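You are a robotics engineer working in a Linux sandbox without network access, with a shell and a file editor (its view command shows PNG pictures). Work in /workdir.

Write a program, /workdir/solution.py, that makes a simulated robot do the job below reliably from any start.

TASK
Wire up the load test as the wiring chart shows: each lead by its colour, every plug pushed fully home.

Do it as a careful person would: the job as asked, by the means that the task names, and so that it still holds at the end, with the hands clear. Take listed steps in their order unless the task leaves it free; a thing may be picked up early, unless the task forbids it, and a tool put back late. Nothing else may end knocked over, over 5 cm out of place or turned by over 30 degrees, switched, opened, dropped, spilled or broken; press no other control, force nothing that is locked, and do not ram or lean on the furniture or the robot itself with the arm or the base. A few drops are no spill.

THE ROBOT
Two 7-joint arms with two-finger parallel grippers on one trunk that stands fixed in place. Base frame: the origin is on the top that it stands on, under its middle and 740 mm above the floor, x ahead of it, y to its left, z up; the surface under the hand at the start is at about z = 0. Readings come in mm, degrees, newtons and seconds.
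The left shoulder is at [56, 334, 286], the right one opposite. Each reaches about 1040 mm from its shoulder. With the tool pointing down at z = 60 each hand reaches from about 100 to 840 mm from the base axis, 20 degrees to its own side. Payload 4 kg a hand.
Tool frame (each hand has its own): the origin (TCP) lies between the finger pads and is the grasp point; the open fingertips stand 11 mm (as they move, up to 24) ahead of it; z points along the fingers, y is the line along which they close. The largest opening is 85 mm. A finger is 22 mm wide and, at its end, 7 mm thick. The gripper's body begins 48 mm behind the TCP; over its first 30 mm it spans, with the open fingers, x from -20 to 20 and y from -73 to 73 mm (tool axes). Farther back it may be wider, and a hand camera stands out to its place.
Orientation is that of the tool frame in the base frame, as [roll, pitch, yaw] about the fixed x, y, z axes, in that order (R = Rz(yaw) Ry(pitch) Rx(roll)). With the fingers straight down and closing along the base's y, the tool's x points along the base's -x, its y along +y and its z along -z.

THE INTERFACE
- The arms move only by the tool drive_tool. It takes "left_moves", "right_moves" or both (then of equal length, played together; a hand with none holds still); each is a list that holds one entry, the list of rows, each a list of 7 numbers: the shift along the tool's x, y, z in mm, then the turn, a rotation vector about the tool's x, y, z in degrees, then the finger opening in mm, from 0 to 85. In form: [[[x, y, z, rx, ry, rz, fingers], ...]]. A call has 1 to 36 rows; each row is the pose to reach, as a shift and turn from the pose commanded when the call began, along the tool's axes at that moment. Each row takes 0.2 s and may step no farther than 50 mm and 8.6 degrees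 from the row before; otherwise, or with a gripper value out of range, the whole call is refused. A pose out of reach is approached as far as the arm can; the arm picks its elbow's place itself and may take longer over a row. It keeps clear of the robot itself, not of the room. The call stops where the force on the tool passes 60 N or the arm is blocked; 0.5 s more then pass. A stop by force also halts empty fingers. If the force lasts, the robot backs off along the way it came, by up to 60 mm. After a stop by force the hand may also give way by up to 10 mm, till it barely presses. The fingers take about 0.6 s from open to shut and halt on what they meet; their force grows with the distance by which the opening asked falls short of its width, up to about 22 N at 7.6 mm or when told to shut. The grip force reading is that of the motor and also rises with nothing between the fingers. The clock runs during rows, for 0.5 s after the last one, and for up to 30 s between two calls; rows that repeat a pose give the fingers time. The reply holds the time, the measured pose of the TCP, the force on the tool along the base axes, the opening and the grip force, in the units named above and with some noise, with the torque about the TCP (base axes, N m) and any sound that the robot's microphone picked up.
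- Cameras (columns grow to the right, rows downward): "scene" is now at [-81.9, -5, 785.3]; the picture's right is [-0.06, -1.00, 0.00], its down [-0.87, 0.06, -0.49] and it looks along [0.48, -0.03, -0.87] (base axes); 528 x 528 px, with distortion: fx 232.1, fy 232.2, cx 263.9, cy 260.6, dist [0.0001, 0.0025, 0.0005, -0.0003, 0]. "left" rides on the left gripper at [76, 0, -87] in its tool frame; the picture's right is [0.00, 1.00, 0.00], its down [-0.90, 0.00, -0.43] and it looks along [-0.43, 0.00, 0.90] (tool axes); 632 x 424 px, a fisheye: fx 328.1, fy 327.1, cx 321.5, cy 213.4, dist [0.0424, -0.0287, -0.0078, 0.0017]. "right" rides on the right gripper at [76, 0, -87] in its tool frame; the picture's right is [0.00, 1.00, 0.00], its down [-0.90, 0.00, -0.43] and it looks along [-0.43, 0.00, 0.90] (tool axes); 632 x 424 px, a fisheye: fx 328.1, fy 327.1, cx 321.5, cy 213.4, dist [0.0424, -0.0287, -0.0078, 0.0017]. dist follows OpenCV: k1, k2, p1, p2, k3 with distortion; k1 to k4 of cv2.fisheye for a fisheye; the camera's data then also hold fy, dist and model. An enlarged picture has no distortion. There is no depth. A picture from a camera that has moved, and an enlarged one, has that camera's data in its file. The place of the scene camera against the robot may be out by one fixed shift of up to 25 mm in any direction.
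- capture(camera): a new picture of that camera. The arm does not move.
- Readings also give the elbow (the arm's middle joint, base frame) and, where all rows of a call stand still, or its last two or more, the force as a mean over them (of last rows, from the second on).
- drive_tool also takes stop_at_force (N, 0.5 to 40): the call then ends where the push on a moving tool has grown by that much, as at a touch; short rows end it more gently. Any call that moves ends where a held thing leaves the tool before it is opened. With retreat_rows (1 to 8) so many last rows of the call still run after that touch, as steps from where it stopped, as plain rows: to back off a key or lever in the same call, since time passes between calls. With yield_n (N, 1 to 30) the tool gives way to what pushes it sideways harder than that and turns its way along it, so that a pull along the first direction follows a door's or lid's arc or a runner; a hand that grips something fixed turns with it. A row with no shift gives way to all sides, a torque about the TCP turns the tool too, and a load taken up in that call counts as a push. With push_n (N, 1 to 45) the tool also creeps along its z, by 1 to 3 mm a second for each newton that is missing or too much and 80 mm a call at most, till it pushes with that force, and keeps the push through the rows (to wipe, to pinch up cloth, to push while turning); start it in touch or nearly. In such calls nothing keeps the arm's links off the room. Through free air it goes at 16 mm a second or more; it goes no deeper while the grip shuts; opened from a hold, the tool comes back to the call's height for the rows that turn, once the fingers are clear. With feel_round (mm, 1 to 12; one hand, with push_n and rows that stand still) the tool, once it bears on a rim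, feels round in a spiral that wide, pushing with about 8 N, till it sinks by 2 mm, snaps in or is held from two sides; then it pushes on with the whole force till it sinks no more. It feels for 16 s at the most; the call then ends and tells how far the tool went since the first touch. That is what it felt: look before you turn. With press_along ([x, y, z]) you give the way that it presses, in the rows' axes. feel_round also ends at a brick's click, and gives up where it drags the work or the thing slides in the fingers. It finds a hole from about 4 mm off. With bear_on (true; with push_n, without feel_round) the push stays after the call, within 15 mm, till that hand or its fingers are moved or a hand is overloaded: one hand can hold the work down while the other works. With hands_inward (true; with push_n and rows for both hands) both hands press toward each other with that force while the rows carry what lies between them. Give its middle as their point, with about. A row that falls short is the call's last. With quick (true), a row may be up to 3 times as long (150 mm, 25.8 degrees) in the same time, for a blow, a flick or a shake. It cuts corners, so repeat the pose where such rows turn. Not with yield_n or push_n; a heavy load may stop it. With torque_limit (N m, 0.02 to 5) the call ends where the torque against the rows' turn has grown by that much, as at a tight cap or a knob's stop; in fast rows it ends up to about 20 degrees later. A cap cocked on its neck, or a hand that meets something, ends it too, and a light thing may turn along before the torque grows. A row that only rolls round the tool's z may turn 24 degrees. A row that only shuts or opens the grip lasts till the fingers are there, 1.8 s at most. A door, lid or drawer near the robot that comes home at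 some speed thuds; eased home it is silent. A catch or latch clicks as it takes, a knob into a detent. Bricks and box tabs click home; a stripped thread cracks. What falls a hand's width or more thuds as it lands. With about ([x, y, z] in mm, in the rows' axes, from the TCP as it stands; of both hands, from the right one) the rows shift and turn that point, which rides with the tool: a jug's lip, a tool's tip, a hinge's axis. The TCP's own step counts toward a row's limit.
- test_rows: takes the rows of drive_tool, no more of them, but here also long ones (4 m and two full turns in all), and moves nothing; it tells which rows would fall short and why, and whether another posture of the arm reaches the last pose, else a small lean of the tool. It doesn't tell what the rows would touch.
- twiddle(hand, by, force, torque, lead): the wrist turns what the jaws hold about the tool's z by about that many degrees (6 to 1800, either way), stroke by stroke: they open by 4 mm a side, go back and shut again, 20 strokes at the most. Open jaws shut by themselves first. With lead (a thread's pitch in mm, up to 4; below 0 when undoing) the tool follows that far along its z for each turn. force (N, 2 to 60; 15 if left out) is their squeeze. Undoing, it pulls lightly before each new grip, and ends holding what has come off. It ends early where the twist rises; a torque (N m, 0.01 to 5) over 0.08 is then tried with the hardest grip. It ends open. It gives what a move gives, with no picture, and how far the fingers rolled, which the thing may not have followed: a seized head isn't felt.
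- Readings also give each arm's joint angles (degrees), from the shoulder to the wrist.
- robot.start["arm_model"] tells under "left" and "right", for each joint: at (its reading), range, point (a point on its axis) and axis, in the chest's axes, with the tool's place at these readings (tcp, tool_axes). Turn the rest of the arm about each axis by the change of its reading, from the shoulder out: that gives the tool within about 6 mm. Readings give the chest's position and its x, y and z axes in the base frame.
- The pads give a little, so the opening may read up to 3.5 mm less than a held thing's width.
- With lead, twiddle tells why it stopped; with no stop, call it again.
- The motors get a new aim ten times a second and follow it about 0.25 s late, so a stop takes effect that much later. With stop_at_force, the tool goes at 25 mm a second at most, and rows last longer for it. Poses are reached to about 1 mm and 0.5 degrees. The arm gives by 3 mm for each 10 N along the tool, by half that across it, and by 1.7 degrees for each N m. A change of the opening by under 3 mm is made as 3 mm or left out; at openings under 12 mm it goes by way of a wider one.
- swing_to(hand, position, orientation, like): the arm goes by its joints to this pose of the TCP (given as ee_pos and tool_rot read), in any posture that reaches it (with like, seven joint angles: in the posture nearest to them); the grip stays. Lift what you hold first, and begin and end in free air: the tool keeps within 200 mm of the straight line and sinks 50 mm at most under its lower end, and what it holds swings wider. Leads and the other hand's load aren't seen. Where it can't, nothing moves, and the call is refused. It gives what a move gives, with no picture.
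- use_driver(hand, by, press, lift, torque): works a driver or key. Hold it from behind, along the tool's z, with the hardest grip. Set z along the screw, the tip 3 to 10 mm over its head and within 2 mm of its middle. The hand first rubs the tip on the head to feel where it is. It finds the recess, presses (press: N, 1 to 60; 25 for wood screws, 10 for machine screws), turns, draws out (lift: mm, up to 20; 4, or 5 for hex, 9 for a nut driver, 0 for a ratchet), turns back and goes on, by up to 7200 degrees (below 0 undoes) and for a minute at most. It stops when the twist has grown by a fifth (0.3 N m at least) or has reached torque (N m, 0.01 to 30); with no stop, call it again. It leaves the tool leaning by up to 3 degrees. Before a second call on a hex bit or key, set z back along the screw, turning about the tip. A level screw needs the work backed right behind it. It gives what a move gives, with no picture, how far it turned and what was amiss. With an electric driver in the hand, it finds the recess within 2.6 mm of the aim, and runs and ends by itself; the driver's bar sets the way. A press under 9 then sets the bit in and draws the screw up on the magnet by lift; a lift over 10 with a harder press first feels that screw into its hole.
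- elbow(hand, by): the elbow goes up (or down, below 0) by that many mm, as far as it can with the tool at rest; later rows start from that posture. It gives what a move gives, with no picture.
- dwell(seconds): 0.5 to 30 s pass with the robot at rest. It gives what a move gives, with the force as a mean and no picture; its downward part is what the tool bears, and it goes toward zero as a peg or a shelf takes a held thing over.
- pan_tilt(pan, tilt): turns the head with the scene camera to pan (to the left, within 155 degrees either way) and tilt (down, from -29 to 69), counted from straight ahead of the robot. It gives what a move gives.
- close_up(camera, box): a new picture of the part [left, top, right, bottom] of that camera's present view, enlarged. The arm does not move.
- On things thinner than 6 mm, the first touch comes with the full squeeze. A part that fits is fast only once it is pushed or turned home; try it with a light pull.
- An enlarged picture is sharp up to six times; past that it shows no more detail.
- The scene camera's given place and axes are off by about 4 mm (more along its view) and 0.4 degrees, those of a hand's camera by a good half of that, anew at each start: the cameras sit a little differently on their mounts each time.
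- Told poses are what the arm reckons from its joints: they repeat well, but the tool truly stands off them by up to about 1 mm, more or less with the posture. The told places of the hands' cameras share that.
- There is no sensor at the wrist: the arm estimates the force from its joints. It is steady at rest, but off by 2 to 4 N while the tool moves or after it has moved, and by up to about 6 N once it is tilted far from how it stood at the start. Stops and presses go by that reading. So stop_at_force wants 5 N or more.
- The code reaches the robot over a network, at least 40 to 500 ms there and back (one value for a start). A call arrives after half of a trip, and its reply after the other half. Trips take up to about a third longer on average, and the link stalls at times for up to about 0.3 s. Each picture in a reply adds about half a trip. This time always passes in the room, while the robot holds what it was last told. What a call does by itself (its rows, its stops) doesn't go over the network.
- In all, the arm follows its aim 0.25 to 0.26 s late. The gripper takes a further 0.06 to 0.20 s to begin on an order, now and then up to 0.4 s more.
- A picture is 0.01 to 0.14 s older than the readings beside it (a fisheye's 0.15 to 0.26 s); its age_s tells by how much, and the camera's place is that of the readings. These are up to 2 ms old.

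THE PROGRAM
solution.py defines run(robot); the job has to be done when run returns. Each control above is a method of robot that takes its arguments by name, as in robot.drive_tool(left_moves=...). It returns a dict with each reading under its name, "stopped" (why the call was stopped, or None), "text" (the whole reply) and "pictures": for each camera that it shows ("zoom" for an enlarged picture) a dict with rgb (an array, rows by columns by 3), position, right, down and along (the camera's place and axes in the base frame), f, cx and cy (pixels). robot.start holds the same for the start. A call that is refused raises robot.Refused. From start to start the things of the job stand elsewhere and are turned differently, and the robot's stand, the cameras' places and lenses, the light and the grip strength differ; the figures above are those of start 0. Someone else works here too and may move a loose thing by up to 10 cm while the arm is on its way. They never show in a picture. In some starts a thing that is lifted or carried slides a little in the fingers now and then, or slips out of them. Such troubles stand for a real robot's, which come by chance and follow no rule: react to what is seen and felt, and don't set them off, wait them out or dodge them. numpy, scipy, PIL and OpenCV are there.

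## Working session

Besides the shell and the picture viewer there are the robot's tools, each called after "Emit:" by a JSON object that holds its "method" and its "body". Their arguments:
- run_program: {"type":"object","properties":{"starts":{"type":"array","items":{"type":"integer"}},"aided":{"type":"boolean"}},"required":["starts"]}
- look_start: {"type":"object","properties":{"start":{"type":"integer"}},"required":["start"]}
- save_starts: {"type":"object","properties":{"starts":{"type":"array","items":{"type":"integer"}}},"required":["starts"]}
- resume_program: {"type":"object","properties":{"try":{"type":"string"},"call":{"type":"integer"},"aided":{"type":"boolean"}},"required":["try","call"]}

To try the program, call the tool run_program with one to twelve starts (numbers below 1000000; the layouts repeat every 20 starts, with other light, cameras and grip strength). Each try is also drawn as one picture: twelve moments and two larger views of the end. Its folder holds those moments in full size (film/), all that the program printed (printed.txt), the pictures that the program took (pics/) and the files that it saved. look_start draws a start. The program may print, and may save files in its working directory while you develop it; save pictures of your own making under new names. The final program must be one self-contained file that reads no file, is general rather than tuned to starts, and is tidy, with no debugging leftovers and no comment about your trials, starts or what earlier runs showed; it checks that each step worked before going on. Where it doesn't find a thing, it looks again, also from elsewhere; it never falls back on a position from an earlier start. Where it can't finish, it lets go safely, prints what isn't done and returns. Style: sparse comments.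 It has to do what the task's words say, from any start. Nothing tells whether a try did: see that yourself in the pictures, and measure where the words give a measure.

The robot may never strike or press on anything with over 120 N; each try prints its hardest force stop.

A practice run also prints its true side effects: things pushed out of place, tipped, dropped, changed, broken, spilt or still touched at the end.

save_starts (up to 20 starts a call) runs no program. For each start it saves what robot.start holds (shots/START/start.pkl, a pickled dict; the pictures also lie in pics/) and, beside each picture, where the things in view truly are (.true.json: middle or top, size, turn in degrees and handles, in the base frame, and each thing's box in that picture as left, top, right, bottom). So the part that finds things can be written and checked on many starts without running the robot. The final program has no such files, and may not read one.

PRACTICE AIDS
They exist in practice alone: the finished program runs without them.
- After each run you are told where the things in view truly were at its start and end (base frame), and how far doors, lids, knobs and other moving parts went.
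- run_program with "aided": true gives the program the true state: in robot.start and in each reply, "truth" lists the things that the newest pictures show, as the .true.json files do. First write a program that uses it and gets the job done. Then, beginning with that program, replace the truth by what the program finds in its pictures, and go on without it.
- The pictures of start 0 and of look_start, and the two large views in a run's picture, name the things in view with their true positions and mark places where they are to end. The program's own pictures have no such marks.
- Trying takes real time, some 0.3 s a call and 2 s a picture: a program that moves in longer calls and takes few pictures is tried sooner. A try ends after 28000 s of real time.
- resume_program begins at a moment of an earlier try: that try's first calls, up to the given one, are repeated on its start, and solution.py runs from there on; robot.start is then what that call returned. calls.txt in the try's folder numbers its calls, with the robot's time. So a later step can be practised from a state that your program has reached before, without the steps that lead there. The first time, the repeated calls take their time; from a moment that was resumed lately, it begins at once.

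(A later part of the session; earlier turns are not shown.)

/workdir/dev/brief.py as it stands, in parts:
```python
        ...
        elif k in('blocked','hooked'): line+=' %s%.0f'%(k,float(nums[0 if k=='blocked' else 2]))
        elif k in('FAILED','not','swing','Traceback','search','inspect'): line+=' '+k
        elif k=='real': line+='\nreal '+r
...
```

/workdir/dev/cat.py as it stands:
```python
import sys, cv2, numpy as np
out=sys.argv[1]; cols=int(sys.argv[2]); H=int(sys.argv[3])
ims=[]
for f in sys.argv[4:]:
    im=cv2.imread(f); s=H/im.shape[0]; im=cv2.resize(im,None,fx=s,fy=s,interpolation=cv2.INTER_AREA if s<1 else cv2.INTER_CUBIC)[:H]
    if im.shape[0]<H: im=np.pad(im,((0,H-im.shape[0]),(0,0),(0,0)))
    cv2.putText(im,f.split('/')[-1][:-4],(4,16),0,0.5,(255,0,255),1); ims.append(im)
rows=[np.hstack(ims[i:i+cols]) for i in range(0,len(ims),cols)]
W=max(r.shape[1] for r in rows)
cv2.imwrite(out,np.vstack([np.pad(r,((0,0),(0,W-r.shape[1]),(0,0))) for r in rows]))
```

Emit:
{"method": "run_program", "body": {"starts": [121,122,123,124,129,130,131,132,133,135,136,137], "aided": true}}

```text
start 121: the program ran to its end; ended at 773 s after 339 calls; force stops 0; side effects: none; picture: runs/021_start121/film.png
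truly, at the start (base frame, mm): red test lead middle [336.0, 74.0, 2.0]; red plug middle [338.0, 289.0, 6.0], turned 75.0 degrees; red plug middle [333.0, -141.0, 6.0], turned 49.0 degrees; black test lead middle [245.0, 101.0, 2.0]; black plug middle [262.0, 315.0, 6.0], turned 119.0 degrees; black plug middle [232.0, -114.0, 6.0], turned 64.0 degrees; yellow test lead middle [165.0, 15.0, 2.0]; yellow plug middle [148.0, 229.0, 6.0], turned 144.0 degrees; yellow plug middle [183.0, -199.0, 6.0], turned 122.0 degrees; green test lead middle [302.0, 3.0, 3.0]; green plug middle [315.0, 217.0, 6.0], turned 77.0 degrees; green plug middle [298.0, -211.0, 6.0], turned 85.0 degrees; blue test lead middle [301.0, -82.0, 2.0]; blue plug middle [259.0, 128.0, 6.0], turned -94.0 degrees; blue plug middle [337.0, -294.0, 6.0], turned -41.0 degrees; bench supply middle [423.0, 285.0, 58.0], turned -90.0 degrees
truly, at the end (base frame, mm): red test lead middle [247.0, 246.0, 23.0]; red plug middle [358.0, 310.0, 36.0], turned -90.0 degrees; red plug middle [358.0, 175.0, 36.0], turned -90.0 degrees; black test lead middle [246.0, 201.0, 15.0]; black plug middle [357.0, 262.0, 36.0], turned -22.0 degrees; black plug middle [358.0, 133.0, 36.0], turned -90.0 degrees; yellow test lead middle [245.0, 15.0, 17.0]; yellow plug middle [358.0, 73.0, 36.0], turned -77.0 degrees; yellow plug middle [358.0, -53.0, 36.0], turned 140.0 degrees; green test lead middle [245.0, -149.0, 16.0]; green plug middle [358.0, -101.0, 36.0], turned -45.0 degrees; green plug middle [358.0, -212.0, 36.0], turned -90.0 degrees; blue test lead middle [274.0, -113.0, 15.0]; blue plug middle [358.0, -260.0, 36.0], turned 67.0 degrees; blue plug middle [358.0, 31.0, 36.0], turned -118.0 degrees; bench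 supply middle [424.0, 285.0, 58.0], turned -90.0 degrees
All ten plugs are home.

start 122: the program ran to its end; ended at 916 s after 378 calls; force stops 0; side effects: none; picture: runs/021_start122/film.png
truly, at the start (base frame, mm): red test lead middle [289.0, 17.0, 2.0]; red plug middle [287.0, 232.0, 6.0], turned 76.0 degrees; red plug middle [290.0, -198.0, 6.0], turned 49.0 degrees; black test lead middle [198.0, 123.0, 2.0]; black plug middle [180.0, 337.0, 6.0], turned 130.0 degrees; black plug middle [216.0, -91.0, 6.0], turned 79.0 degrees; yellow test lead middle [151.0, 50.0, 2.0]; yellow plug middle [152.0, 265.0, 6.0], turned 139.0 degrees; yellow plug middle [149.0, -165.0, 6.0], turned 117.0 degrees; green test lead middle [326.0, -34.0, 2.0]; green plug middle [324.0, 181.0, 6.0], turned 51.0 degrees; green plug middle [330.0, -249.0, 6.0], turned 91.0 degrees; blue test lead middle [250.0, -61.0, 2.0]; blue plug middle [250.0, 154.0, 6.0], turned 114.0 degrees; blue plug middle [248.0, -276.0, 6.0], turned 55.0 degrees; bench supply middle [401.0, 288.0, 58.0], turned -89.0 degrees
truly, at the end (base frame, mm): red test lead middle [251.0, 236.0, 13.0]; red plug middle [358.0, 175.0, 36.0], turned 67.0 degrees; red plug middle [358.0, 313.0, 36.0], turned 91.0 degrees; black test lead middle [247.0, 199.0, 16.0]; black plug middle [358.0, 265.0, 36.0], turned 11.0 degrees; black plug middle [358.0, 133.0, 36.0], turned 45.0 degrees; yellow test lead middle [254.0, 22.0, 15.0]; yellow plug middle [358.0, -53.0, 36.0], turned 81.0 degrees; yellow plug middle [358.0, 73.0, 36.0], turned 103.0 degrees; green test lead middle [246.0, -147.0, 16.0]; green plug middle [358.0, -101.0, 36.0], turned 25.0 degrees; green plug middle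 [358.0, -211.0, 36.0], turned -112.0 degrees; blue test lead middle [274.0, -119.0, 17.0]; blue plug middle [358.0, 31.0, 36.0], turned 67.0 degrees; blue plug middle [358.0, -259.0, 36.0], turned 134.0 degrees; bench supply middle [424.0, 289.0, 58.0], turned -90.0 degrees
All ten plugs are home.

start 123: the program ran to its end; ended at 637 s after 260 calls; force stops 0; side effects: none; picture: runs/021_start123/film.png
truly, at the start (base frame, mm): red test lead middle [260.0, 103.0, 2.0]; red plug middle [250.0, 318.0, 6.0], turned 78.0 degrees; red plug middle [270.0, -112.0, 6.0], turned 54.0 degrees; black test lead middle [197.0, 101.0, 2.0]; black plug middle [180.0, 315.0, 6.0], turned 129.0 degrees; black plug middle [213.0, -114.0, 6.0], turned 78.0 degrees; yellow test lead middle [172.0, 7.0, 2.0]; yellow plug middle [157.0, 222.0, 6.0], turned 144.0 degrees; yellow plug middle [188.0, -207.0, 6.0], turned 122.0 degrees; green test lead middle [315.0, 8.0, 2.0]; green plug middle [305.0, 223.0, 6.0], turned 75.0 degrees; green plug middle [327.0, -206.0, 6.0], turned 94.0 degrees; blue test lead middle [290.0, -70.0, 2.0]; blue plug middle [299.0, 145.0, 6.0], turned 93.0 degrees; blue plug middle [301.0, -285.0, 6.0], turned 73.0 degrees; dummy load middle [423.0, -235.0, 55.0], turned -90.0 degrees
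truly, at the end (base frame, mm): red test lead middle [248.0, 244.0, 14.0]; red plug middle [358.0, 175.0, 36.0], turned -80.0 degrees; red plug middle [356.0, 309.0, 36.0], turned -131.0 degrees; black test lead middle [244.0, 203.0, 17.0]; black plug middle [358.0, 133.0, 36.0], turned -88.0 degrees; black plug middle [356.0, 261.0, 36.0], turned -119.0 degrees; yellow test lead middle [247.0, 20.0, 15.0]; yellow plug middle [358.0, 73.0, 36.0], turned -55.0 degrees; yellow plug middle [358.0, -53.0, 36.0], turned 140.0 degrees; green test lead middle [247.0, -146.0, 17.0]; green plug middle [357.0, -211.0, 36.0], turned 140.0 degrees; green plug middle [358.0, -101.0, 36.0], turned 145.0 degrees; blue test lead middle [276.0, -109.0, 21.0]; blue plug middle [358.0, -259.0, 36.0], turned -79.0 degrees; blue plug middle [358.0, 31.0, 36.0], turned -125.0 degrees; bench supply middle [422.0, 285.0, 58.0], turned -90.0 degrees
All ten plugs are home.

start 124: the program ran to its end; ended at 630 s after 284 calls; force stops 0; side effects: none; picture: runs/021_start124/film.png
truly, at the start (base frame, mm): red test lead middle [304.0, 104.0, 3.0]; red plug middle [283.0, 318.0, 6.0], turned 58.0 degrees; red plug middle [347.0, -106.0, 6.0], turned -56.0 degrees; black test lead middle [208.0, 91.0, 2.0]; black plug middle [209.0, 306.0, 6.0], turned 110.0 degrees; black plug middle [202.0, -124.0, 6.0], turned 86.0 degrees; yellow test lead middle [177.0, -30.0, 2.0]; yellow plug middle [166.0, 184.0, 6.0], turned 119.0 degrees; yellow plug middle [168.0, -245.0, 6.0], turned 93.0 degrees; green test lead middle [320.0, 12.0, 2.0]; green plug middle [335.0, 225.0, 6.0], turned 36.0 degrees; green plug middle [301.0, -201.0, 6.0], turned 141.0 degrees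; blue test lead middle [257.0, -90.0, 2.0]; blue plug middle [273.0, 124.0, 6.0], turned 107.0 degrees; blue plug middle [240.0, -304.0, 6.0], turned 50.0 degrees; bench supply middle [423.0, 285.0, 58.0], turned -90.0 degrees
truly, at the end (base frame, mm): red test lead middle [247.0, 230.0, 15.0]; red plug middle [357.0, 309.0, 36.0], turned -87.0 degrees; red plug middle [358.0, 175.0, 36.0], turned -90.0 degrees; black test lead middle [244.0, 198.0, 19.0]; black plug middle [358.0, 133.0, 36.0], turned 90.0 degrees; black plug middle [358.0, 261.0, 36.0], turned 177.0 degrees; yellow test lead middle [247.0, 19.0, 16.0]; yellow plug middle [358.0, 73.0, 36.0], turned 72.0 degrees; yellow plug middle [358.0, -53.0, 36.0], turned -90.0 degrees; green test lead middle [248.0, -138.0, 16.0]; green plug middle [357.0, -211.0, 36.0], turned 71.0 degrees; green plug middle [356.0, -101.0, 36.0], turned -104.0 degrees; blue test lead middle [273.0, -115.0, 16.0]; blue plug middle [357.0, 31.0, 36.0], turned 71.0 degrees; blue plug middle [357.0, -259.0, 36.0], turned -138.0 degrees; bench supply middle [424.0, 285.0, 58.0], turned -90.0 degrees
All ten plugs are home.

start 129: the program ran to its end; ended at 822 s after 304 calls; force stops 0; side effects: none; picture: runs/021_start129/film.png
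truly, at the start (base frame, mm): red test lead middle [251.0, 77.0, 2.0]; red plug middle [256.0, 292.0, 6.0], turned 74.0 degrees; red plug middle [245.0, -138.0, 6.0], turned 48.0 degrees; black test lead middle [147.0, 28.0, 2.0]; black plug middle [143.0, 242.0, 6.0], turned -160.0 degrees; black plug middle [152.0, -187.0, 6.0], turned 44.0 degrees; yellow test lead middle [136.0, 50.0, 3.0]; yellow plug middle [184.0, 256.0, 6.0], turned 154.0 degrees; yellow plug middle [107.0, -157.0, 6.0], turned -146.0 degrees; green test lead middle [271.0, -68.0, 2.0]; green plug middle [273.0, 146.0, 6.0], turned 49.0 degrees; green plug middle [269.0, -283.0, 6.0], turned 90.0 degrees; blue test lead middle [189.0, -79.0, 2.0]; blue plug middle [191.0, 136.0, 6.0], turned 161.0 degrees; blue plug middle [186.0, -294.0, 6.0], turned 33.0 degrees; bench supply middle [373.0, 235.0, 58.0], turned -90.0 degrees
truly, at the end (base frame, mm): red test lead middle [200.0, 170.0, 21.0]; red plug middle [307.0, 260.0, 36.0], turned 57.0 degrees; red plug middle [307.0, 124.0, 36.0], turned -106.0 degrees; black test lead middle [195.0, 143.0, 16.0]; black plug middle [307.0, 82.0, 36.0], turned 19.0 degrees; black plug middle [307.0, 212.0, 36.0], turned 99.0 degrees; yellow test lead middle [199.0, -28.0, 13.0]; yellow plug middle [308.0, 23.0, 36.0], turned 85.0 degrees; yellow plug middle [308.0, -103.0, 36.0], turned 117.0 degrees; green test lead middle [217.0, -245.0, 13.0]; green plug middle [308.0, -263.0, 36.0], turned 57.0 degrees; green plug middle [308.0, -151.0, 36.0], turned 91.0 degrees; blue test lead middle [231.0, -177.0, 23.0]; blue plug middle [308.0, -311.0, 36.0], turned 35.0 degrees; blue plug middle [308.0, -19.0, 36.0], turned 90.0 degrees
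All ten plugs are home.

start 130: the program ran to its end; ended at 925 s after 383 calls; force stops 0; side effects: none; picture: runs/021_start130/film.png
truly, at the start (base frame, mm): red test lead middle [287.0, 81.0, 2.0]; red plug middle [303.0, 295.0, 6.0], turned 71.0 degrees; red plug middle [272.0, -133.0, 6.0], turned 45.0 degrees; black test lead middle [214.0, 83.0, 2.0]; black plug middle [261.0, 293.0, 6.0], turned 104.0 degrees; black plug middle [167.0, -127.0, 6.0], turned 65.0 degrees; yellow test lead middle [156.0, -19.0, 2.0]; yellow plug middle [173.0, 195.0, 6.0], turned 136.0 degrees; yellow plug middle [139.0, -233.0, 6.0], turned 114.0 degrees; green test lead middle [324.0, -45.0, 2.0]; green plug middle [318.0, 169.0, 6.0], turned 52.0 degrees; green plug middle [331.0, -260.0, 6.0], turned 92.0 degrees; blue test lead middle [235.0, -19.0, 2.0]; blue plug middle [257.0, 194.0, 6.0], turned 78.0 degrees; blue plug middle [230.0, -234.0, 6.0], turned 68.0 degrees; bench supply middle [423.0, 285.0, 58.0], turned -90.0 degrees
truly, at the end (base frame, mm): red test lead middle [249.0, 228.0, 19.0]; red plug middle [358.0, 310.0, 36.0], turned -59.0 degrees; red plug middle [358.0, 175.0, 36.0], turned 128.0 degrees; black test lead middle [245.0, 198.0, 17.0]; black plug middle [358.0, 133.0, 36.0], turned -42.0 degrees; black plug middle [358.0, 262.0, 36.0], turned -16.0 degrees; yellow test lead middle [244.0, 20.0, 16.0]; yellow plug middle [358.0, 73.0, 36.0], turned 30.0 degrees; yellow plug middle [354.0, -48.0, 36.0], turned -96.0 degrees; green test lead middle [240.0, -135.0, 23.0]; green plug middle [357.0, -201.0, 36.0], turned -81.0 degrees; green plug middle [348.0, -96.0, 36.0], turned 84.0 degrees; blue test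 lead middle [268.0, -108.0, 27.0]; blue plug middle [358.0, 31.0, 36.0], turned -75.0 degrees; blue plug middle [358.0, -249.0, 36.0], turned -101.0 degrees; bench supply middle [424.0, 286.0, 58.0], turned -90.0 degrees
All ten plugs are home.

start 131: the program ran to its end; ended at 718 s after 316 calls; force stops 1, the hardest at 60 N; side effects: none; picture: runs/021_start131/film.png
truly, at the start (base frame, mm): red test lead middle [243.0, 134.0, 2.0]; red plug middle [210.0, 342.0, 6.0], turned 14.0 degrees; red plug middle [289.0, -69.0, 6.0], turned 11.0 degrees; black test lead middle [180.0, 55.0, 2.0]; black plug middle [142.0, 266.0, 6.0], turned 123.0 degrees; black plug middle [218.0, -157.0, 6.0], turned 56.0 degrees; yellow test lead middle [193.0, -86.0, 3.0]; yellow plug middle [208.0, 127.0, 6.0], turned -105.0 degrees; yellow plug middle [206.0, -300.0, 6.0], turned 106.0 degrees; green test lead middle [314.0, -27.0, 2.0]; green plug middle [340.0, 186.0, 6.0], turned 42.0 degrees; green plug middle [290.0, -241.0, 6.0], turned 82.0 degrees; blue test lead middle [273.0, 15.0, 3.0]; blue plug middle [258.0, 225.0, 6.0], turned 145.0 degrees; blue plug middle [256.0, -198.0, 6.0], turned 154.0 degrees; bench ammeter middle [423.0, -77.0, 50.0], turned -90.0 degrees
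truly, at the end (base frame, mm): red test lead middle [248.0, 245.0, 14.0]; red plug middle [358.0, 175.0, 36.0], turned -79.0 degrees; red plug middle [357.0, 309.0, 36.0], turned -117.0 degrees; black test lead middle [244.0, 203.0, 18.0]; black plug middle [358.0, 133.0, 36.0], turned 90.0 degrees; black plug middle [357.0, 261.0, 36.0], turned 125.0 degrees; yellow test lead middle [246.0, 18.0, 16.0]; yellow plug middle [358.0, 73.0, 36.0], turned 32.0 degrees; yellow plug middle [358.0, -53.0, 36.0], turned 139.0 degrees; green test lead middle [245.0, -174.0, 16.0]; green plug middle [358.0, -101.0, 36.0], turned -90.0 degrees; green plug middle [355.0, -222.0, 36.0], turned -99.0 degrees; blue test lead middle [277.0, -124.0, 16.0]; blue plug middle [358.0, 31.0, 36.0], turned 38.0 degrees; blue plug middle [354.0, -270.0, 36.0], turned -112.0 degrees; bench supply middle [423.0, 285.0, 58.0], turned -90.0 degrees
All ten plugs are home.

start 132: the program ran to its end; ended at 942 s after 417 calls; force stops 0; side effects: none; picture: runs/021_start132/film.png
truly, at the start (base frame, mm): red test lead middle [324.0, 133.0, 2.0]; red plug middle [308.0, 347.0, 6.0], turned 69.0 degrees; red plug middle [339.0, -82.0, 6.0], turned 39.0 degrees; black test lead middle [177.0, 106.0, 2.0]; black plug middle [134.0, 316.0, 6.0], turned -140.0 degrees; black plug middle [213.0, -104.0, 6.0], turned -79.0 degrees; yellow test lead middle [183.0, -17.0, 3.0]; yellow plug middle [188.0, 198.0, 6.0], turned -92.0 degrees; yellow plug middle [176.0, -232.0, 6.0], turned 112.0 degrees; green test lead middle [319.0, -35.0, 2.0]; green plug middle [315.0, 180.0, 6.0], turned 25.0 degrees; green plug middle [324.0, -250.0, 6.0], turned 89.0 degrees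; blue test lead middle [251.0, 64.0, 2.0]; blue plug middle [251.0, 279.0, 6.0], turned 114.0 degrees; blue plug middle [251.0, -151.0, 6.0], turned 56.0 degrees; dummy load middle [423.0, -235.0, 55.0], turned -90.0 degrees
truly, at the end (base frame, mm): red test lead middle [248.0, 228.0, 14.0]; red plug middle [358.0, 310.0, 36.0], turned -89.0 degrees; red plug middle [358.0, 175.0, 36.0], turned 157.0 degrees; black test lead middle [245.0, 192.0, 18.0]; black plug middle [358.0, 133.0, 36.0], turned 90.0 degrees; black plug middle [358.0, 262.0, 36.0], turned 120.0 degrees; yellow test lead middle [247.0, 8.0, 15.0]; yellow plug middle [358.0, 73.0, 36.0], turned 63.0 degrees; yellow plug middle [358.0, -53.0, 36.0], turned 96.0 degrees; green test lead middle [247.0, -148.0, 24.0]; green plug middle [358.0, -101.0, 36.0], turned 90.0 degrees; green plug middle [357.0, -212.0, 36.0], turned 105.0 degrees; blue test lead middle [275.0, -116.0, 15.0]; blue plug middle [358.0, 31.0, 36.0], turned 71.0 degrees; blue plug middle [358.0, -259.0, 36.0], turned -117.0 degrees; bench supply middle [424.0, 286.0, 58.0], turned -90.0 degrees
All ten plugs are home.

start 133: the program ran to its end; ended at 707 s after 276 calls; force stops 0; side effects: none; picture: runs/021_start133/film.png
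truly, at the start (base frame, mm): red test lead middle [272.0, 154.0, 2.0]; red plug middle [265.0, 369.0, 6.0], turned 77.0 degrees; red plug middle [279.0, -61.0, 6.0], turned 51.0 degrees; black test lead middle [222.0, 147.0, 2.0]; black plug middle [222.0, 362.0, 6.0], turned 125.0 degrees; black plug middle [221.0, -68.0, 6.0], turned 74.0 degrees; yellow test lead middle [147.0, 78.0, 2.0]; yellow plug middle [182.0, 290.0, 6.0], turned 130.0 degrees; yellow plug middle [113.0, -134.0, 6.0], turned 108.0 degrees; green test lead middle [313.0, 69.0, 2.0]; green plug middle [315.0, 283.0, 6.0], turned 49.0 degrees; green plug middle [311.0, -147.0, 6.0], turned 89.0 degrees; blue test lead middle [257.0, 43.0, 2.0]; blue plug middle [258.0, 259.0, 6.0], turned 113.0 degrees; blue plug middle [255.0, -171.0, 6.0], turned 53.0 degrees; bench supply middle [408.0, 335.0, 58.0], turned -89.0 degrees
truly, at the end (base frame, mm): red test lead middle [247.0, 287.0, 15.0]; red plug middle [358.0, 225.0, 36.0], turned -12.0 degrees; red plug middle [358.0, 360.0, 36.0], turned -91.0 degrees; black test lead middle [245.0, 246.0, 18.0]; black plug middle [358.0, 183.0, 36.0], turned 90.0 degrees; black plug middle [358.0, 312.0, 36.0], turned -135.0 degrees; yellow test lead middle [246.0, 58.0, 15.0]; yellow plug middle [358.0, 123.0, 36.0], turned 20.0 degrees; yellow plug middle [358.0, -3.0, 36.0], turned -175.0 degrees; green test lead middle [246.0, -108.0, 15.0]; green plug middle [358.0, -51.0, 36.0], turned -22.0 degrees; green plug middle [358.0, -168.0, 36.0], turned -150.0 degrees; blue test lead middle [277.0, -67.0, 14.0]; blue plug middle [358.0, -215.0, 36.0], turned -51.0 degrees; blue plug middle [358.0, 81.0, 36.0], turned -84.0 degrees; bench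 supply middle [424.0, 336.0, 58.0], turned -90.0 degrees
All ten plugs are home.

start 135: the program ran to its end; ended at 882 s after 335 calls; force stops 0; side effects: none; picture: runs/021_start135/film.png
truly, at the start (base frame, mm): red test lead middle [242.0, 121.0, 2.0]; red plug middle [255.0, 335.0, 6.0], turned 72.0 degrees; red plug middle [230.0, -94.0, 6.0], turned 46.0 degrees; black test lead middle [186.0, 157.0, 2.0]; black plug middle [207.0, 371.0, 6.0], turned 109.0 degrees; black plug middle [164.0, -57.0, 6.0], turned 69.0 degrees; yellow test lead middle [141.0, -48.0, 3.0]; yellow plug middle [96.0, 162.0, 6.0], turned -76.0 degrees; yellow plug middle [179.0, -260.0, 6.0], turned 131.0 degrees; green test lead middle [252.0, 37.0, 2.0]; green plug middle [263.0, 251.0, 6.0], turned 47.0 degrees; green plug middle [241.0, -178.0, 6.0], turned 87.0 degrees; blue test lead middle [123.0, 140.0, 2.0]; blue plug middle [162.0, 351.0, 6.0], turned -88.0 degrees; blue plug middle [83.0, -71.0, 6.0], turned -59.0 degrees; bench supply middle [373.0, 335.0, 58.0], turned -90.0 degrees
truly, at the end (base frame, mm): red test lead middle [212.0, 269.0, 31.0]; red plug middle [308.0, 225.0, 36.0], turned 90.0 degrees; red plug middle [307.0, 360.0, 36.0], turned 90.0 degrees; black test lead middle [200.0, 232.0, 18.0]; black plug middle [307.0, 312.0, 36.0], turned 36.0 degrees; black plug middle [308.0, 183.0, 36.0], turned -125.0 degrees; yellow test lead middle [197.0, 78.0, 27.0]; yellow plug middle [308.0, -3.0, 36.0], turned 87.0 degrees; yellow plug middle [308.0, 123.0, 36.0], turned -91.0 degrees; green test lead middle [196.0, -118.0, 18.0]; green plug middle [308.0, -51.0, 36.0], turned -104.0 degrees; green plug middle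 [308.0, -161.0, 36.0], turned 90.0 degrees; blue test lead middle [292.0, -89.0, 42.0]; blue plug middle [313.0, -203.0, 6.0], turned 180.0 degrees; blue plug middle [308.0, 81.0, 36.0], turned -89.0 degrees; bench supply middle [373.0, 336.0, 58.0], turned -91.0 degrees
Not done: the blue lead is not in the load.

start 136: the program ran to its end; ended at 921 s after 388 calls; force stops 0; side effects: none; picture: runs/021_start136/film.png
truly, at the start (base frame, mm): red test lead middle [291.0, 159.0, 2.0]; red plug middle [329.0, 371.0, 6.0], turned 68.0 degrees; red plug middle [266.0, -54.0, 6.0], turned 68.0 degrees; black test lead middle [175.0, 130.0, 2.0]; black plug middle [228.0, 339.0, 6.0], turned 112.0 degrees; black plug middle [121.0, -78.0, 6.0], turned 59.0 degrees; yellow test lead middle [124.0, 121.0, 2.0]; yellow plug middle [178.0, 329.0, 6.0], turned 125.0 degrees; yellow plug middle [69.0, -87.0, 6.0], turned 103.0 degrees; green test lead middle [295.0, 57.0, 3.0]; green plug middle [245.0, 261.0, 6.0], turned -50.0 degrees; green plug middle [300.0, -157.0, 6.0], turned 104.0 degrees; blue test lead middle [248.0, 23.0, 2.0]; blue plug middle [236.0, 237.0, 6.0], turned 117.0 degrees; blue plug middle [259.0, -192.0, 6.0], turned 55.0 degrees; bench supply middle [423.0, 335.0, 58.0], turned -90.0 degrees
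truly, at the end (base frame, mm): red test lead middle [249.0, 277.0, 16.0]; red plug middle [358.0, 225.0, 36.0], turned -42.0 degrees; red plug middle [358.0, 359.0, 36.0], turned -91.0 degrees; black test lead middle [249.0, 253.0, 17.0]; black plug middle [357.0, 311.0, 36.0], turned -86.0 degrees; black plug middle [358.0, 183.0, 36.0], turned -90.0 degrees; yellow test lead middle [246.0, 57.0, 16.0]; yellow plug middle [358.0, -3.0, 36.0], turned 68.0 degrees; yellow plug middle [358.0, 123.0, 36.0], turned -120.0 degrees; green test lead middle [245.0, -113.0, 15.0]; green plug middle [356.0, -50.0, 36.0], turned 46.0 degrees; green plug middle [358.0, -161.0, 36.0], turned 91.0 degrees; blue test lead middle [275.0, -65.0, 15.0]; blue plug middle [358.0, -209.0, 36.0], turned 28.0 degrees; blue plug middle [358.0, 81.0, 36.0], turned 101.0 degrees; bench supply middle [424.0, 335.0, 58.0], turned -90.0 degrees
All ten plugs are home.

start 137: the program ran to its end; ended at 742 s after 279 calls; force stops 0; side effects: none; picture: runs/021_start137/film.png
truly, at the start (base frame, mm): red test lead middle [253.0, 11.0, 2.0]; red plug middle [251.0, 226.0, 6.0], turned 76.0 degrees; red plug middle [253.0, -204.0, 6.0], turned 49.0 degrees; black test lead middle [166.0, 17.0, 3.0]; black plug middle [155.0, 232.0, 6.0], turned 133.0 degrees; black plug middle [177.0, -197.0, 6.0], turned -72.0 degrees; yellow test lead middle [71.0, 47.0, 2.0]; yellow plug middle [9.0, 253.0, 6.0], turned 157.0 degrees; yellow plug middle [133.0, -159.0, 6.0], turned 134.0 degrees; green test lead middle [269.0, -115.0, 2.0]; green plug middle [278.0, 100.0, 6.0], turned 47.0 degrees; green plug middle [260.0, -330.0, 6.0], turned 88.0 degrees; blue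 test lead middle [173.0, -93.0, 2.0]; blue plug middle [197.0, 119.0, 6.0], turned 177.0 degrees; blue plug middle [135.0, -303.0, 6.0], turned 21.0 degrees; dummy load middle [373.0, -285.0, 55.0], turned -90.0 degrees
truly, at the end (base frame, mm): red test lead middle [203.0, 170.0, 14.0]; red plug middle [308.0, 259.0, 36.0], turned 58.0 degrees; red plug middle [308.0, 125.0, 36.0], turned -90.0 degrees; black test lead middle [198.0, 161.0, 16.0]; black plug middle [308.0, 83.0, 36.0], turned -29.0 degrees; black plug middle [308.0, 211.0, 36.0], turned -91.0 degrees; yellow test lead middle [196.0, -39.0, 16.0]; yellow plug middle [308.0, -103.0, 36.0], turned 90.0 degrees; yellow plug middle [308.0, 23.0, 36.0], turned 99.0 degrees; green test lead middle [197.0, -192.0, 15.0]; green plug middle [307.0, -262.0, 36.0], turned 83.0 degrees; green plug middle [308.0, -151.0, 36.0], turned 95.0 degrees; blue test lead middle [224.0, -164.0, 22.0]; blue plug middle [308.0, -19.0, 36.0], turned -67.0 degrees; blue plug middle [308.0, -309.0, 36.0], turned -72.0 degrees
All ten plugs are home.
```

```bash
cd /workdir; sed -i "s/elif k in('FAILED','not',/elif k in('FAILED','hidden','not',/" dev/brief.py; python dev/brief.py runs/021_start135 | cut -c1-200; tail -5 runs/021_start135/log.txt | cut -c1-200; for s in 121 122 123 124 129 130 131 132 133 136 137; do python dev/brief.py runs/021_start$s | grep "==\|FAILED\|HAUL\|AGAIN\|hook\|34+\|38+\|SEAT\|right hand\|left hand" | sed 's/ [a-z][a-z][a-z]([01][^)]*)//g' | cut -c1-150; done
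```

```text
== 021_start135
026 r gre(241,-176,-90) [0 11 2.5 0.5]>8H t4 24+
049 r gre(159,61,30) [-40 11 2.5 0.5]>7 ly4 t2 24+
072 r bla(208,366,84) [-20 11 2.5 0.5]>1H t6 24:6 28+
098 r bla(166,103,-30) [0 11 2.5 0.5]>3 t4 24:3 28+
121 r red(229,-93,-90) [0 11 2.5 0.5]>0H slide90 hidden FAILED
130 SWEEP right red [259 208 26 0 30 0] 174
141 l yel(177,-258,-78) [10 17 2.5 0.5]>4H t5 24+
164 r yel(164,-85,-42) [-20 11 2.5 4.2]>6 g12.5 ly3 t4 24+
187 HAUL right red [203 279 24 50 0 0] [177 220 38 0 0 0] g2.9
198 r red(227,229,6) [0 11 2.5 0.5]>2H ly5 t4 24:2 28+
222 r red(148,79,-42) [30 17 2.5 4.2]>0 c4.1 ly7 t4 24+
245 HAUL right blue [106 76 24 -100 0 0] [157 60 38 0 0 0] g2.4
256 l blu(217,52,222) [10 11 2.5 4.2]>5H ly8 ly3 h(-2,-1,-19)/1.1 FAILED
280 l blu(195,125,18) [20 17 2.5 4.2]>5H ly6 t16 f8 24:8 28+
306 l blu(124,-127,174) [0 11 2.5 4.2]>9 h(3,4,-1)/0.81 t11 18:11 f8 24:7 28:6 FAILED
real 1390.0
335 unit ammeter 1.00 0.00 (1 0)
335 unit load 1.00 0.00 (1 0)
335 plugs ((blu [309.2 -78.5] 102.0 0.65))
335 steps ()
335 real 1390.0
== 021_start121
141 r red(262,274,78) [-20 17 6 0.5]>0H g12.4 ly11 ly10/0.00/0.34 g12.4 ly-12/0.00/0.37 FAILED
215 HAUL right black [249 55 24 -90 0 0] [148 120 38 0 0 0] g5.6
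225 HAUL right black [248 12 24 -90 0 0] [148 120 38 0 0 0] g5.2
235 HAUL right red [258 181 24 270 0 0] [148 120 38 180 0 0] g2.9
== 021_start122
026 SEAT supply [346 347] 0
156 l gre(257,159,72) [0 11 2.5 0.5]>7H hooked39 FAILED
251 HAUL right yellow [109 48 24 -120 0 0] [220 40 38 0 0 0] g2.4
263 r yel(257,11,-162) [30 11 2.5 0.5]>6 ly8 h(-1,1,-15)/1.0 FAILED
287 HAUL left yellow [239 -30 24 70 0 0] [220 100 38 0 0 0] g2.0
321 HAUL right black [181 286 24 270 0 0] [210 220 38 180 0 0] g2.4
== 021_start123
== 021_start124
226 HAUL left black [202 -78 24 90 0 0] [239 101 38 225 0 0] g0.90
== 021_start129
026 SEAT load [296 298] 2
245 HAUL left blue [185 68 24 90 0 0] [87 -100 38 0 0 0] g2.7
== 021_start130
229 r blu(257,190,72) [-20 11 2.5 0.5]>9H slide90 hidden FAILED
238 HAUL left blue [233 -187 24 90 0 0] [138 -70 38 180 0 0] g2.9 hooked98
250 SEAT ammeter [317 308] -10
261 SEAT load [340 334] -6
272 l blu(216,-143,-30) [0 11 2.5 4.2]>5H ly6/0.27/0.43 FAILED
285 l blu(218,-146,-30) [20 17 2.5 0.5]>5H hidden FAILED
294 l blu(259,206,84) [0 17 2.5 0.5]>5H slide50 c5.4 hidden ly0/0.22/0.91 FAILED
307 l blu(261,207,78) [20 24 2.5 0.5]>5H slide90 c5.0 hidden FAILED
316 HAUL right blue [245 132 24 250 0 0] [148 -50 38 180 0 0] g2.9
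== 021_start131
026 SEAT load [351 351] -0
127 r [0 11 2.5 4.2]>2 blocked8 FAILED
138 r [-40 17 2.5 0.5]>2 c5.4 ly16 g12.9 FAILED
== 021_start132
256 l gre(266,-231,-60) [10 11 2.5 0.5]>8H ly2/0.34/0.24 FAILED
269 HAUL right green [230 121 24 280 0 0] [150 -51 38 135 0 0] g3.1
281 l [10 11 2.5 0.5]>8H g16.3 FAILED
294 r [-10 17 2.5 0.5]>8H g16.8 FAILED
307 l [10 11 2.5 0.5]>8H c4.6 g16.8 FAILED
320 r [-10 24 2.5 0.5]>8H c7.0 g16.8 FAILED
333 HAUL left green [228 -221 24 -30 0 0] [188 0 38 0 0 0] g2.9
367 l [0 11 2.5 0.5]>7 g16.8 FAILED
380 l [20 17 2.5 0.5]>7 g16.3 FAILED
== 021_start133
026 SEAT supply [351 351] 0
037 SEAT load [347 348] 1
== 021_start136
209 HAUL right black [252 312 24 -180 0 0] [228 220 38 0 0 0] g1.7 hooked47
221 r [40 24 2.5 4.2]>3 c3.3 hidden ly-9 g0.00 FAILED
239 r [20 24 2.5 4.2]>3 c5.0 ly-14 g0.00 FAILED
257 r [20 11 2.5 4.2]>3 c5.0 g12.5 ly-5 g2.3 FAILED
275 r [0 24 2.5 4.2]>3 c5.0 ly-7/0.00/0.14 FAILED
288 HAUL right black [114 214 24 20 0 0] [208 120 38 0 0 0] g2.3
322 HAUL right yellow [165 248 24 250 0 0] [138 30 38 180 0 0] g2.6
== 021_start137
223 r [20 11 2.5 0.5]>1H not FAILED
```

```bash
cd /workdir; r=runs/021_start135; sed -n '/^306 PLAN/,$p' $r/log.txt | cut -c1-130; python dev/cat.py dev/v.png 3 330 $r/t306.jpg $r/o309.jpg $r/o31[0-9].jpg $r/t335.jpg; grep "^31[5-9] \|^32[0-9] " $r/moves.txt | cut -c1-62
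```

```text
306 PLAN left (blue [124.0 -127.0 6.0] 174.0 0.98) (0 11 2.5 4.2) 9 0 None slide 0 0.84
309 closely [-1.2 -0.05 0.00] 3.5 0.93
309    err [-0.24 0.08 -2.0] pitch 0 12
312 gripped [0.51 -0.53 0.34 0.13 0.40 0.39] 12.0
313 lying 0.25 0.00 1.0
313    err [-0.52 -0.60 -3.0] pitch 0 15
317 hold [3.3 3.6 -0.89] 0.81
317    err [3.5 0.10 -0.19] pitch 6 21
319 ring 9 [0.00 0.50 -0.50] 0.79
322 pushed 11 False 11.1
323 pushed 18 False 11.1
324 felt 7.7
325 pushed 24 False 7.4
326 pushed 28 False 5.9
329 FAILED
335 unit supply 0.98 -1.0 (0 1)
335 unit board 1.00 0.00 (1 0)
335 unit ammeter 1.00 0.00 (1 0)
335 unit load 1.00 0.00 (1 0)
335 plugs ((blu [309.2 -78.5] 102.0 0.65))
335 steps ()
335 real 1390.0
315 831 drive l [199.8 -176.6 110.8] F[-0.30 0.80 -0.30] g12.0
316 835 drive l [247.7 -208.9 56.8] F[-0.70 1.9 0.10] g12.0 q[
318 837 drive l [250.5 -209.8 58.1] F[-1.3 1.7 -0.90] g12.0 q[
320 839 drive l [267.0 -208.6 55.4] F[-1.7 1.0 0.60] g12.0 q[ 
321 840 drive l [270.2 -208.4 56.6] F[-2.3 1.9 -0.20] g12.0 q[
322 843 drive l [282.8 -208.1 56.5] F[-2.8 1.9 0.70] g12.0 q[ 
323 846 drive l [282.9 -208.2 57.0] F[-3.2 2.2 -0.90] g12.0 q[
324 860 drive l [286.4 -208.8 65.4] F[-3.1 1.6 1.9] g12.0 q[ 5
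325 863 drive l [287.4 -209.1 66.1] F[-1.9 0.20 -0.90] g12.0 q
326 868 drive l [289.5 -209.7 67.1] F[-27.5 9.3 8.2] g12.0 q[ 
327 870 drive l [289.6 -209.4 67.0] F[-1.8 1.7 0.00] g15.6 q[ 
328 871 drive l [302.7 -208.6 65.3] F[-2.5 1.3 -0.90] g16.1 q[
329 873 drive l [302.7 -208.9 65.2] F[-1.2 1.4 0.30] g0.0 q[ 5
```

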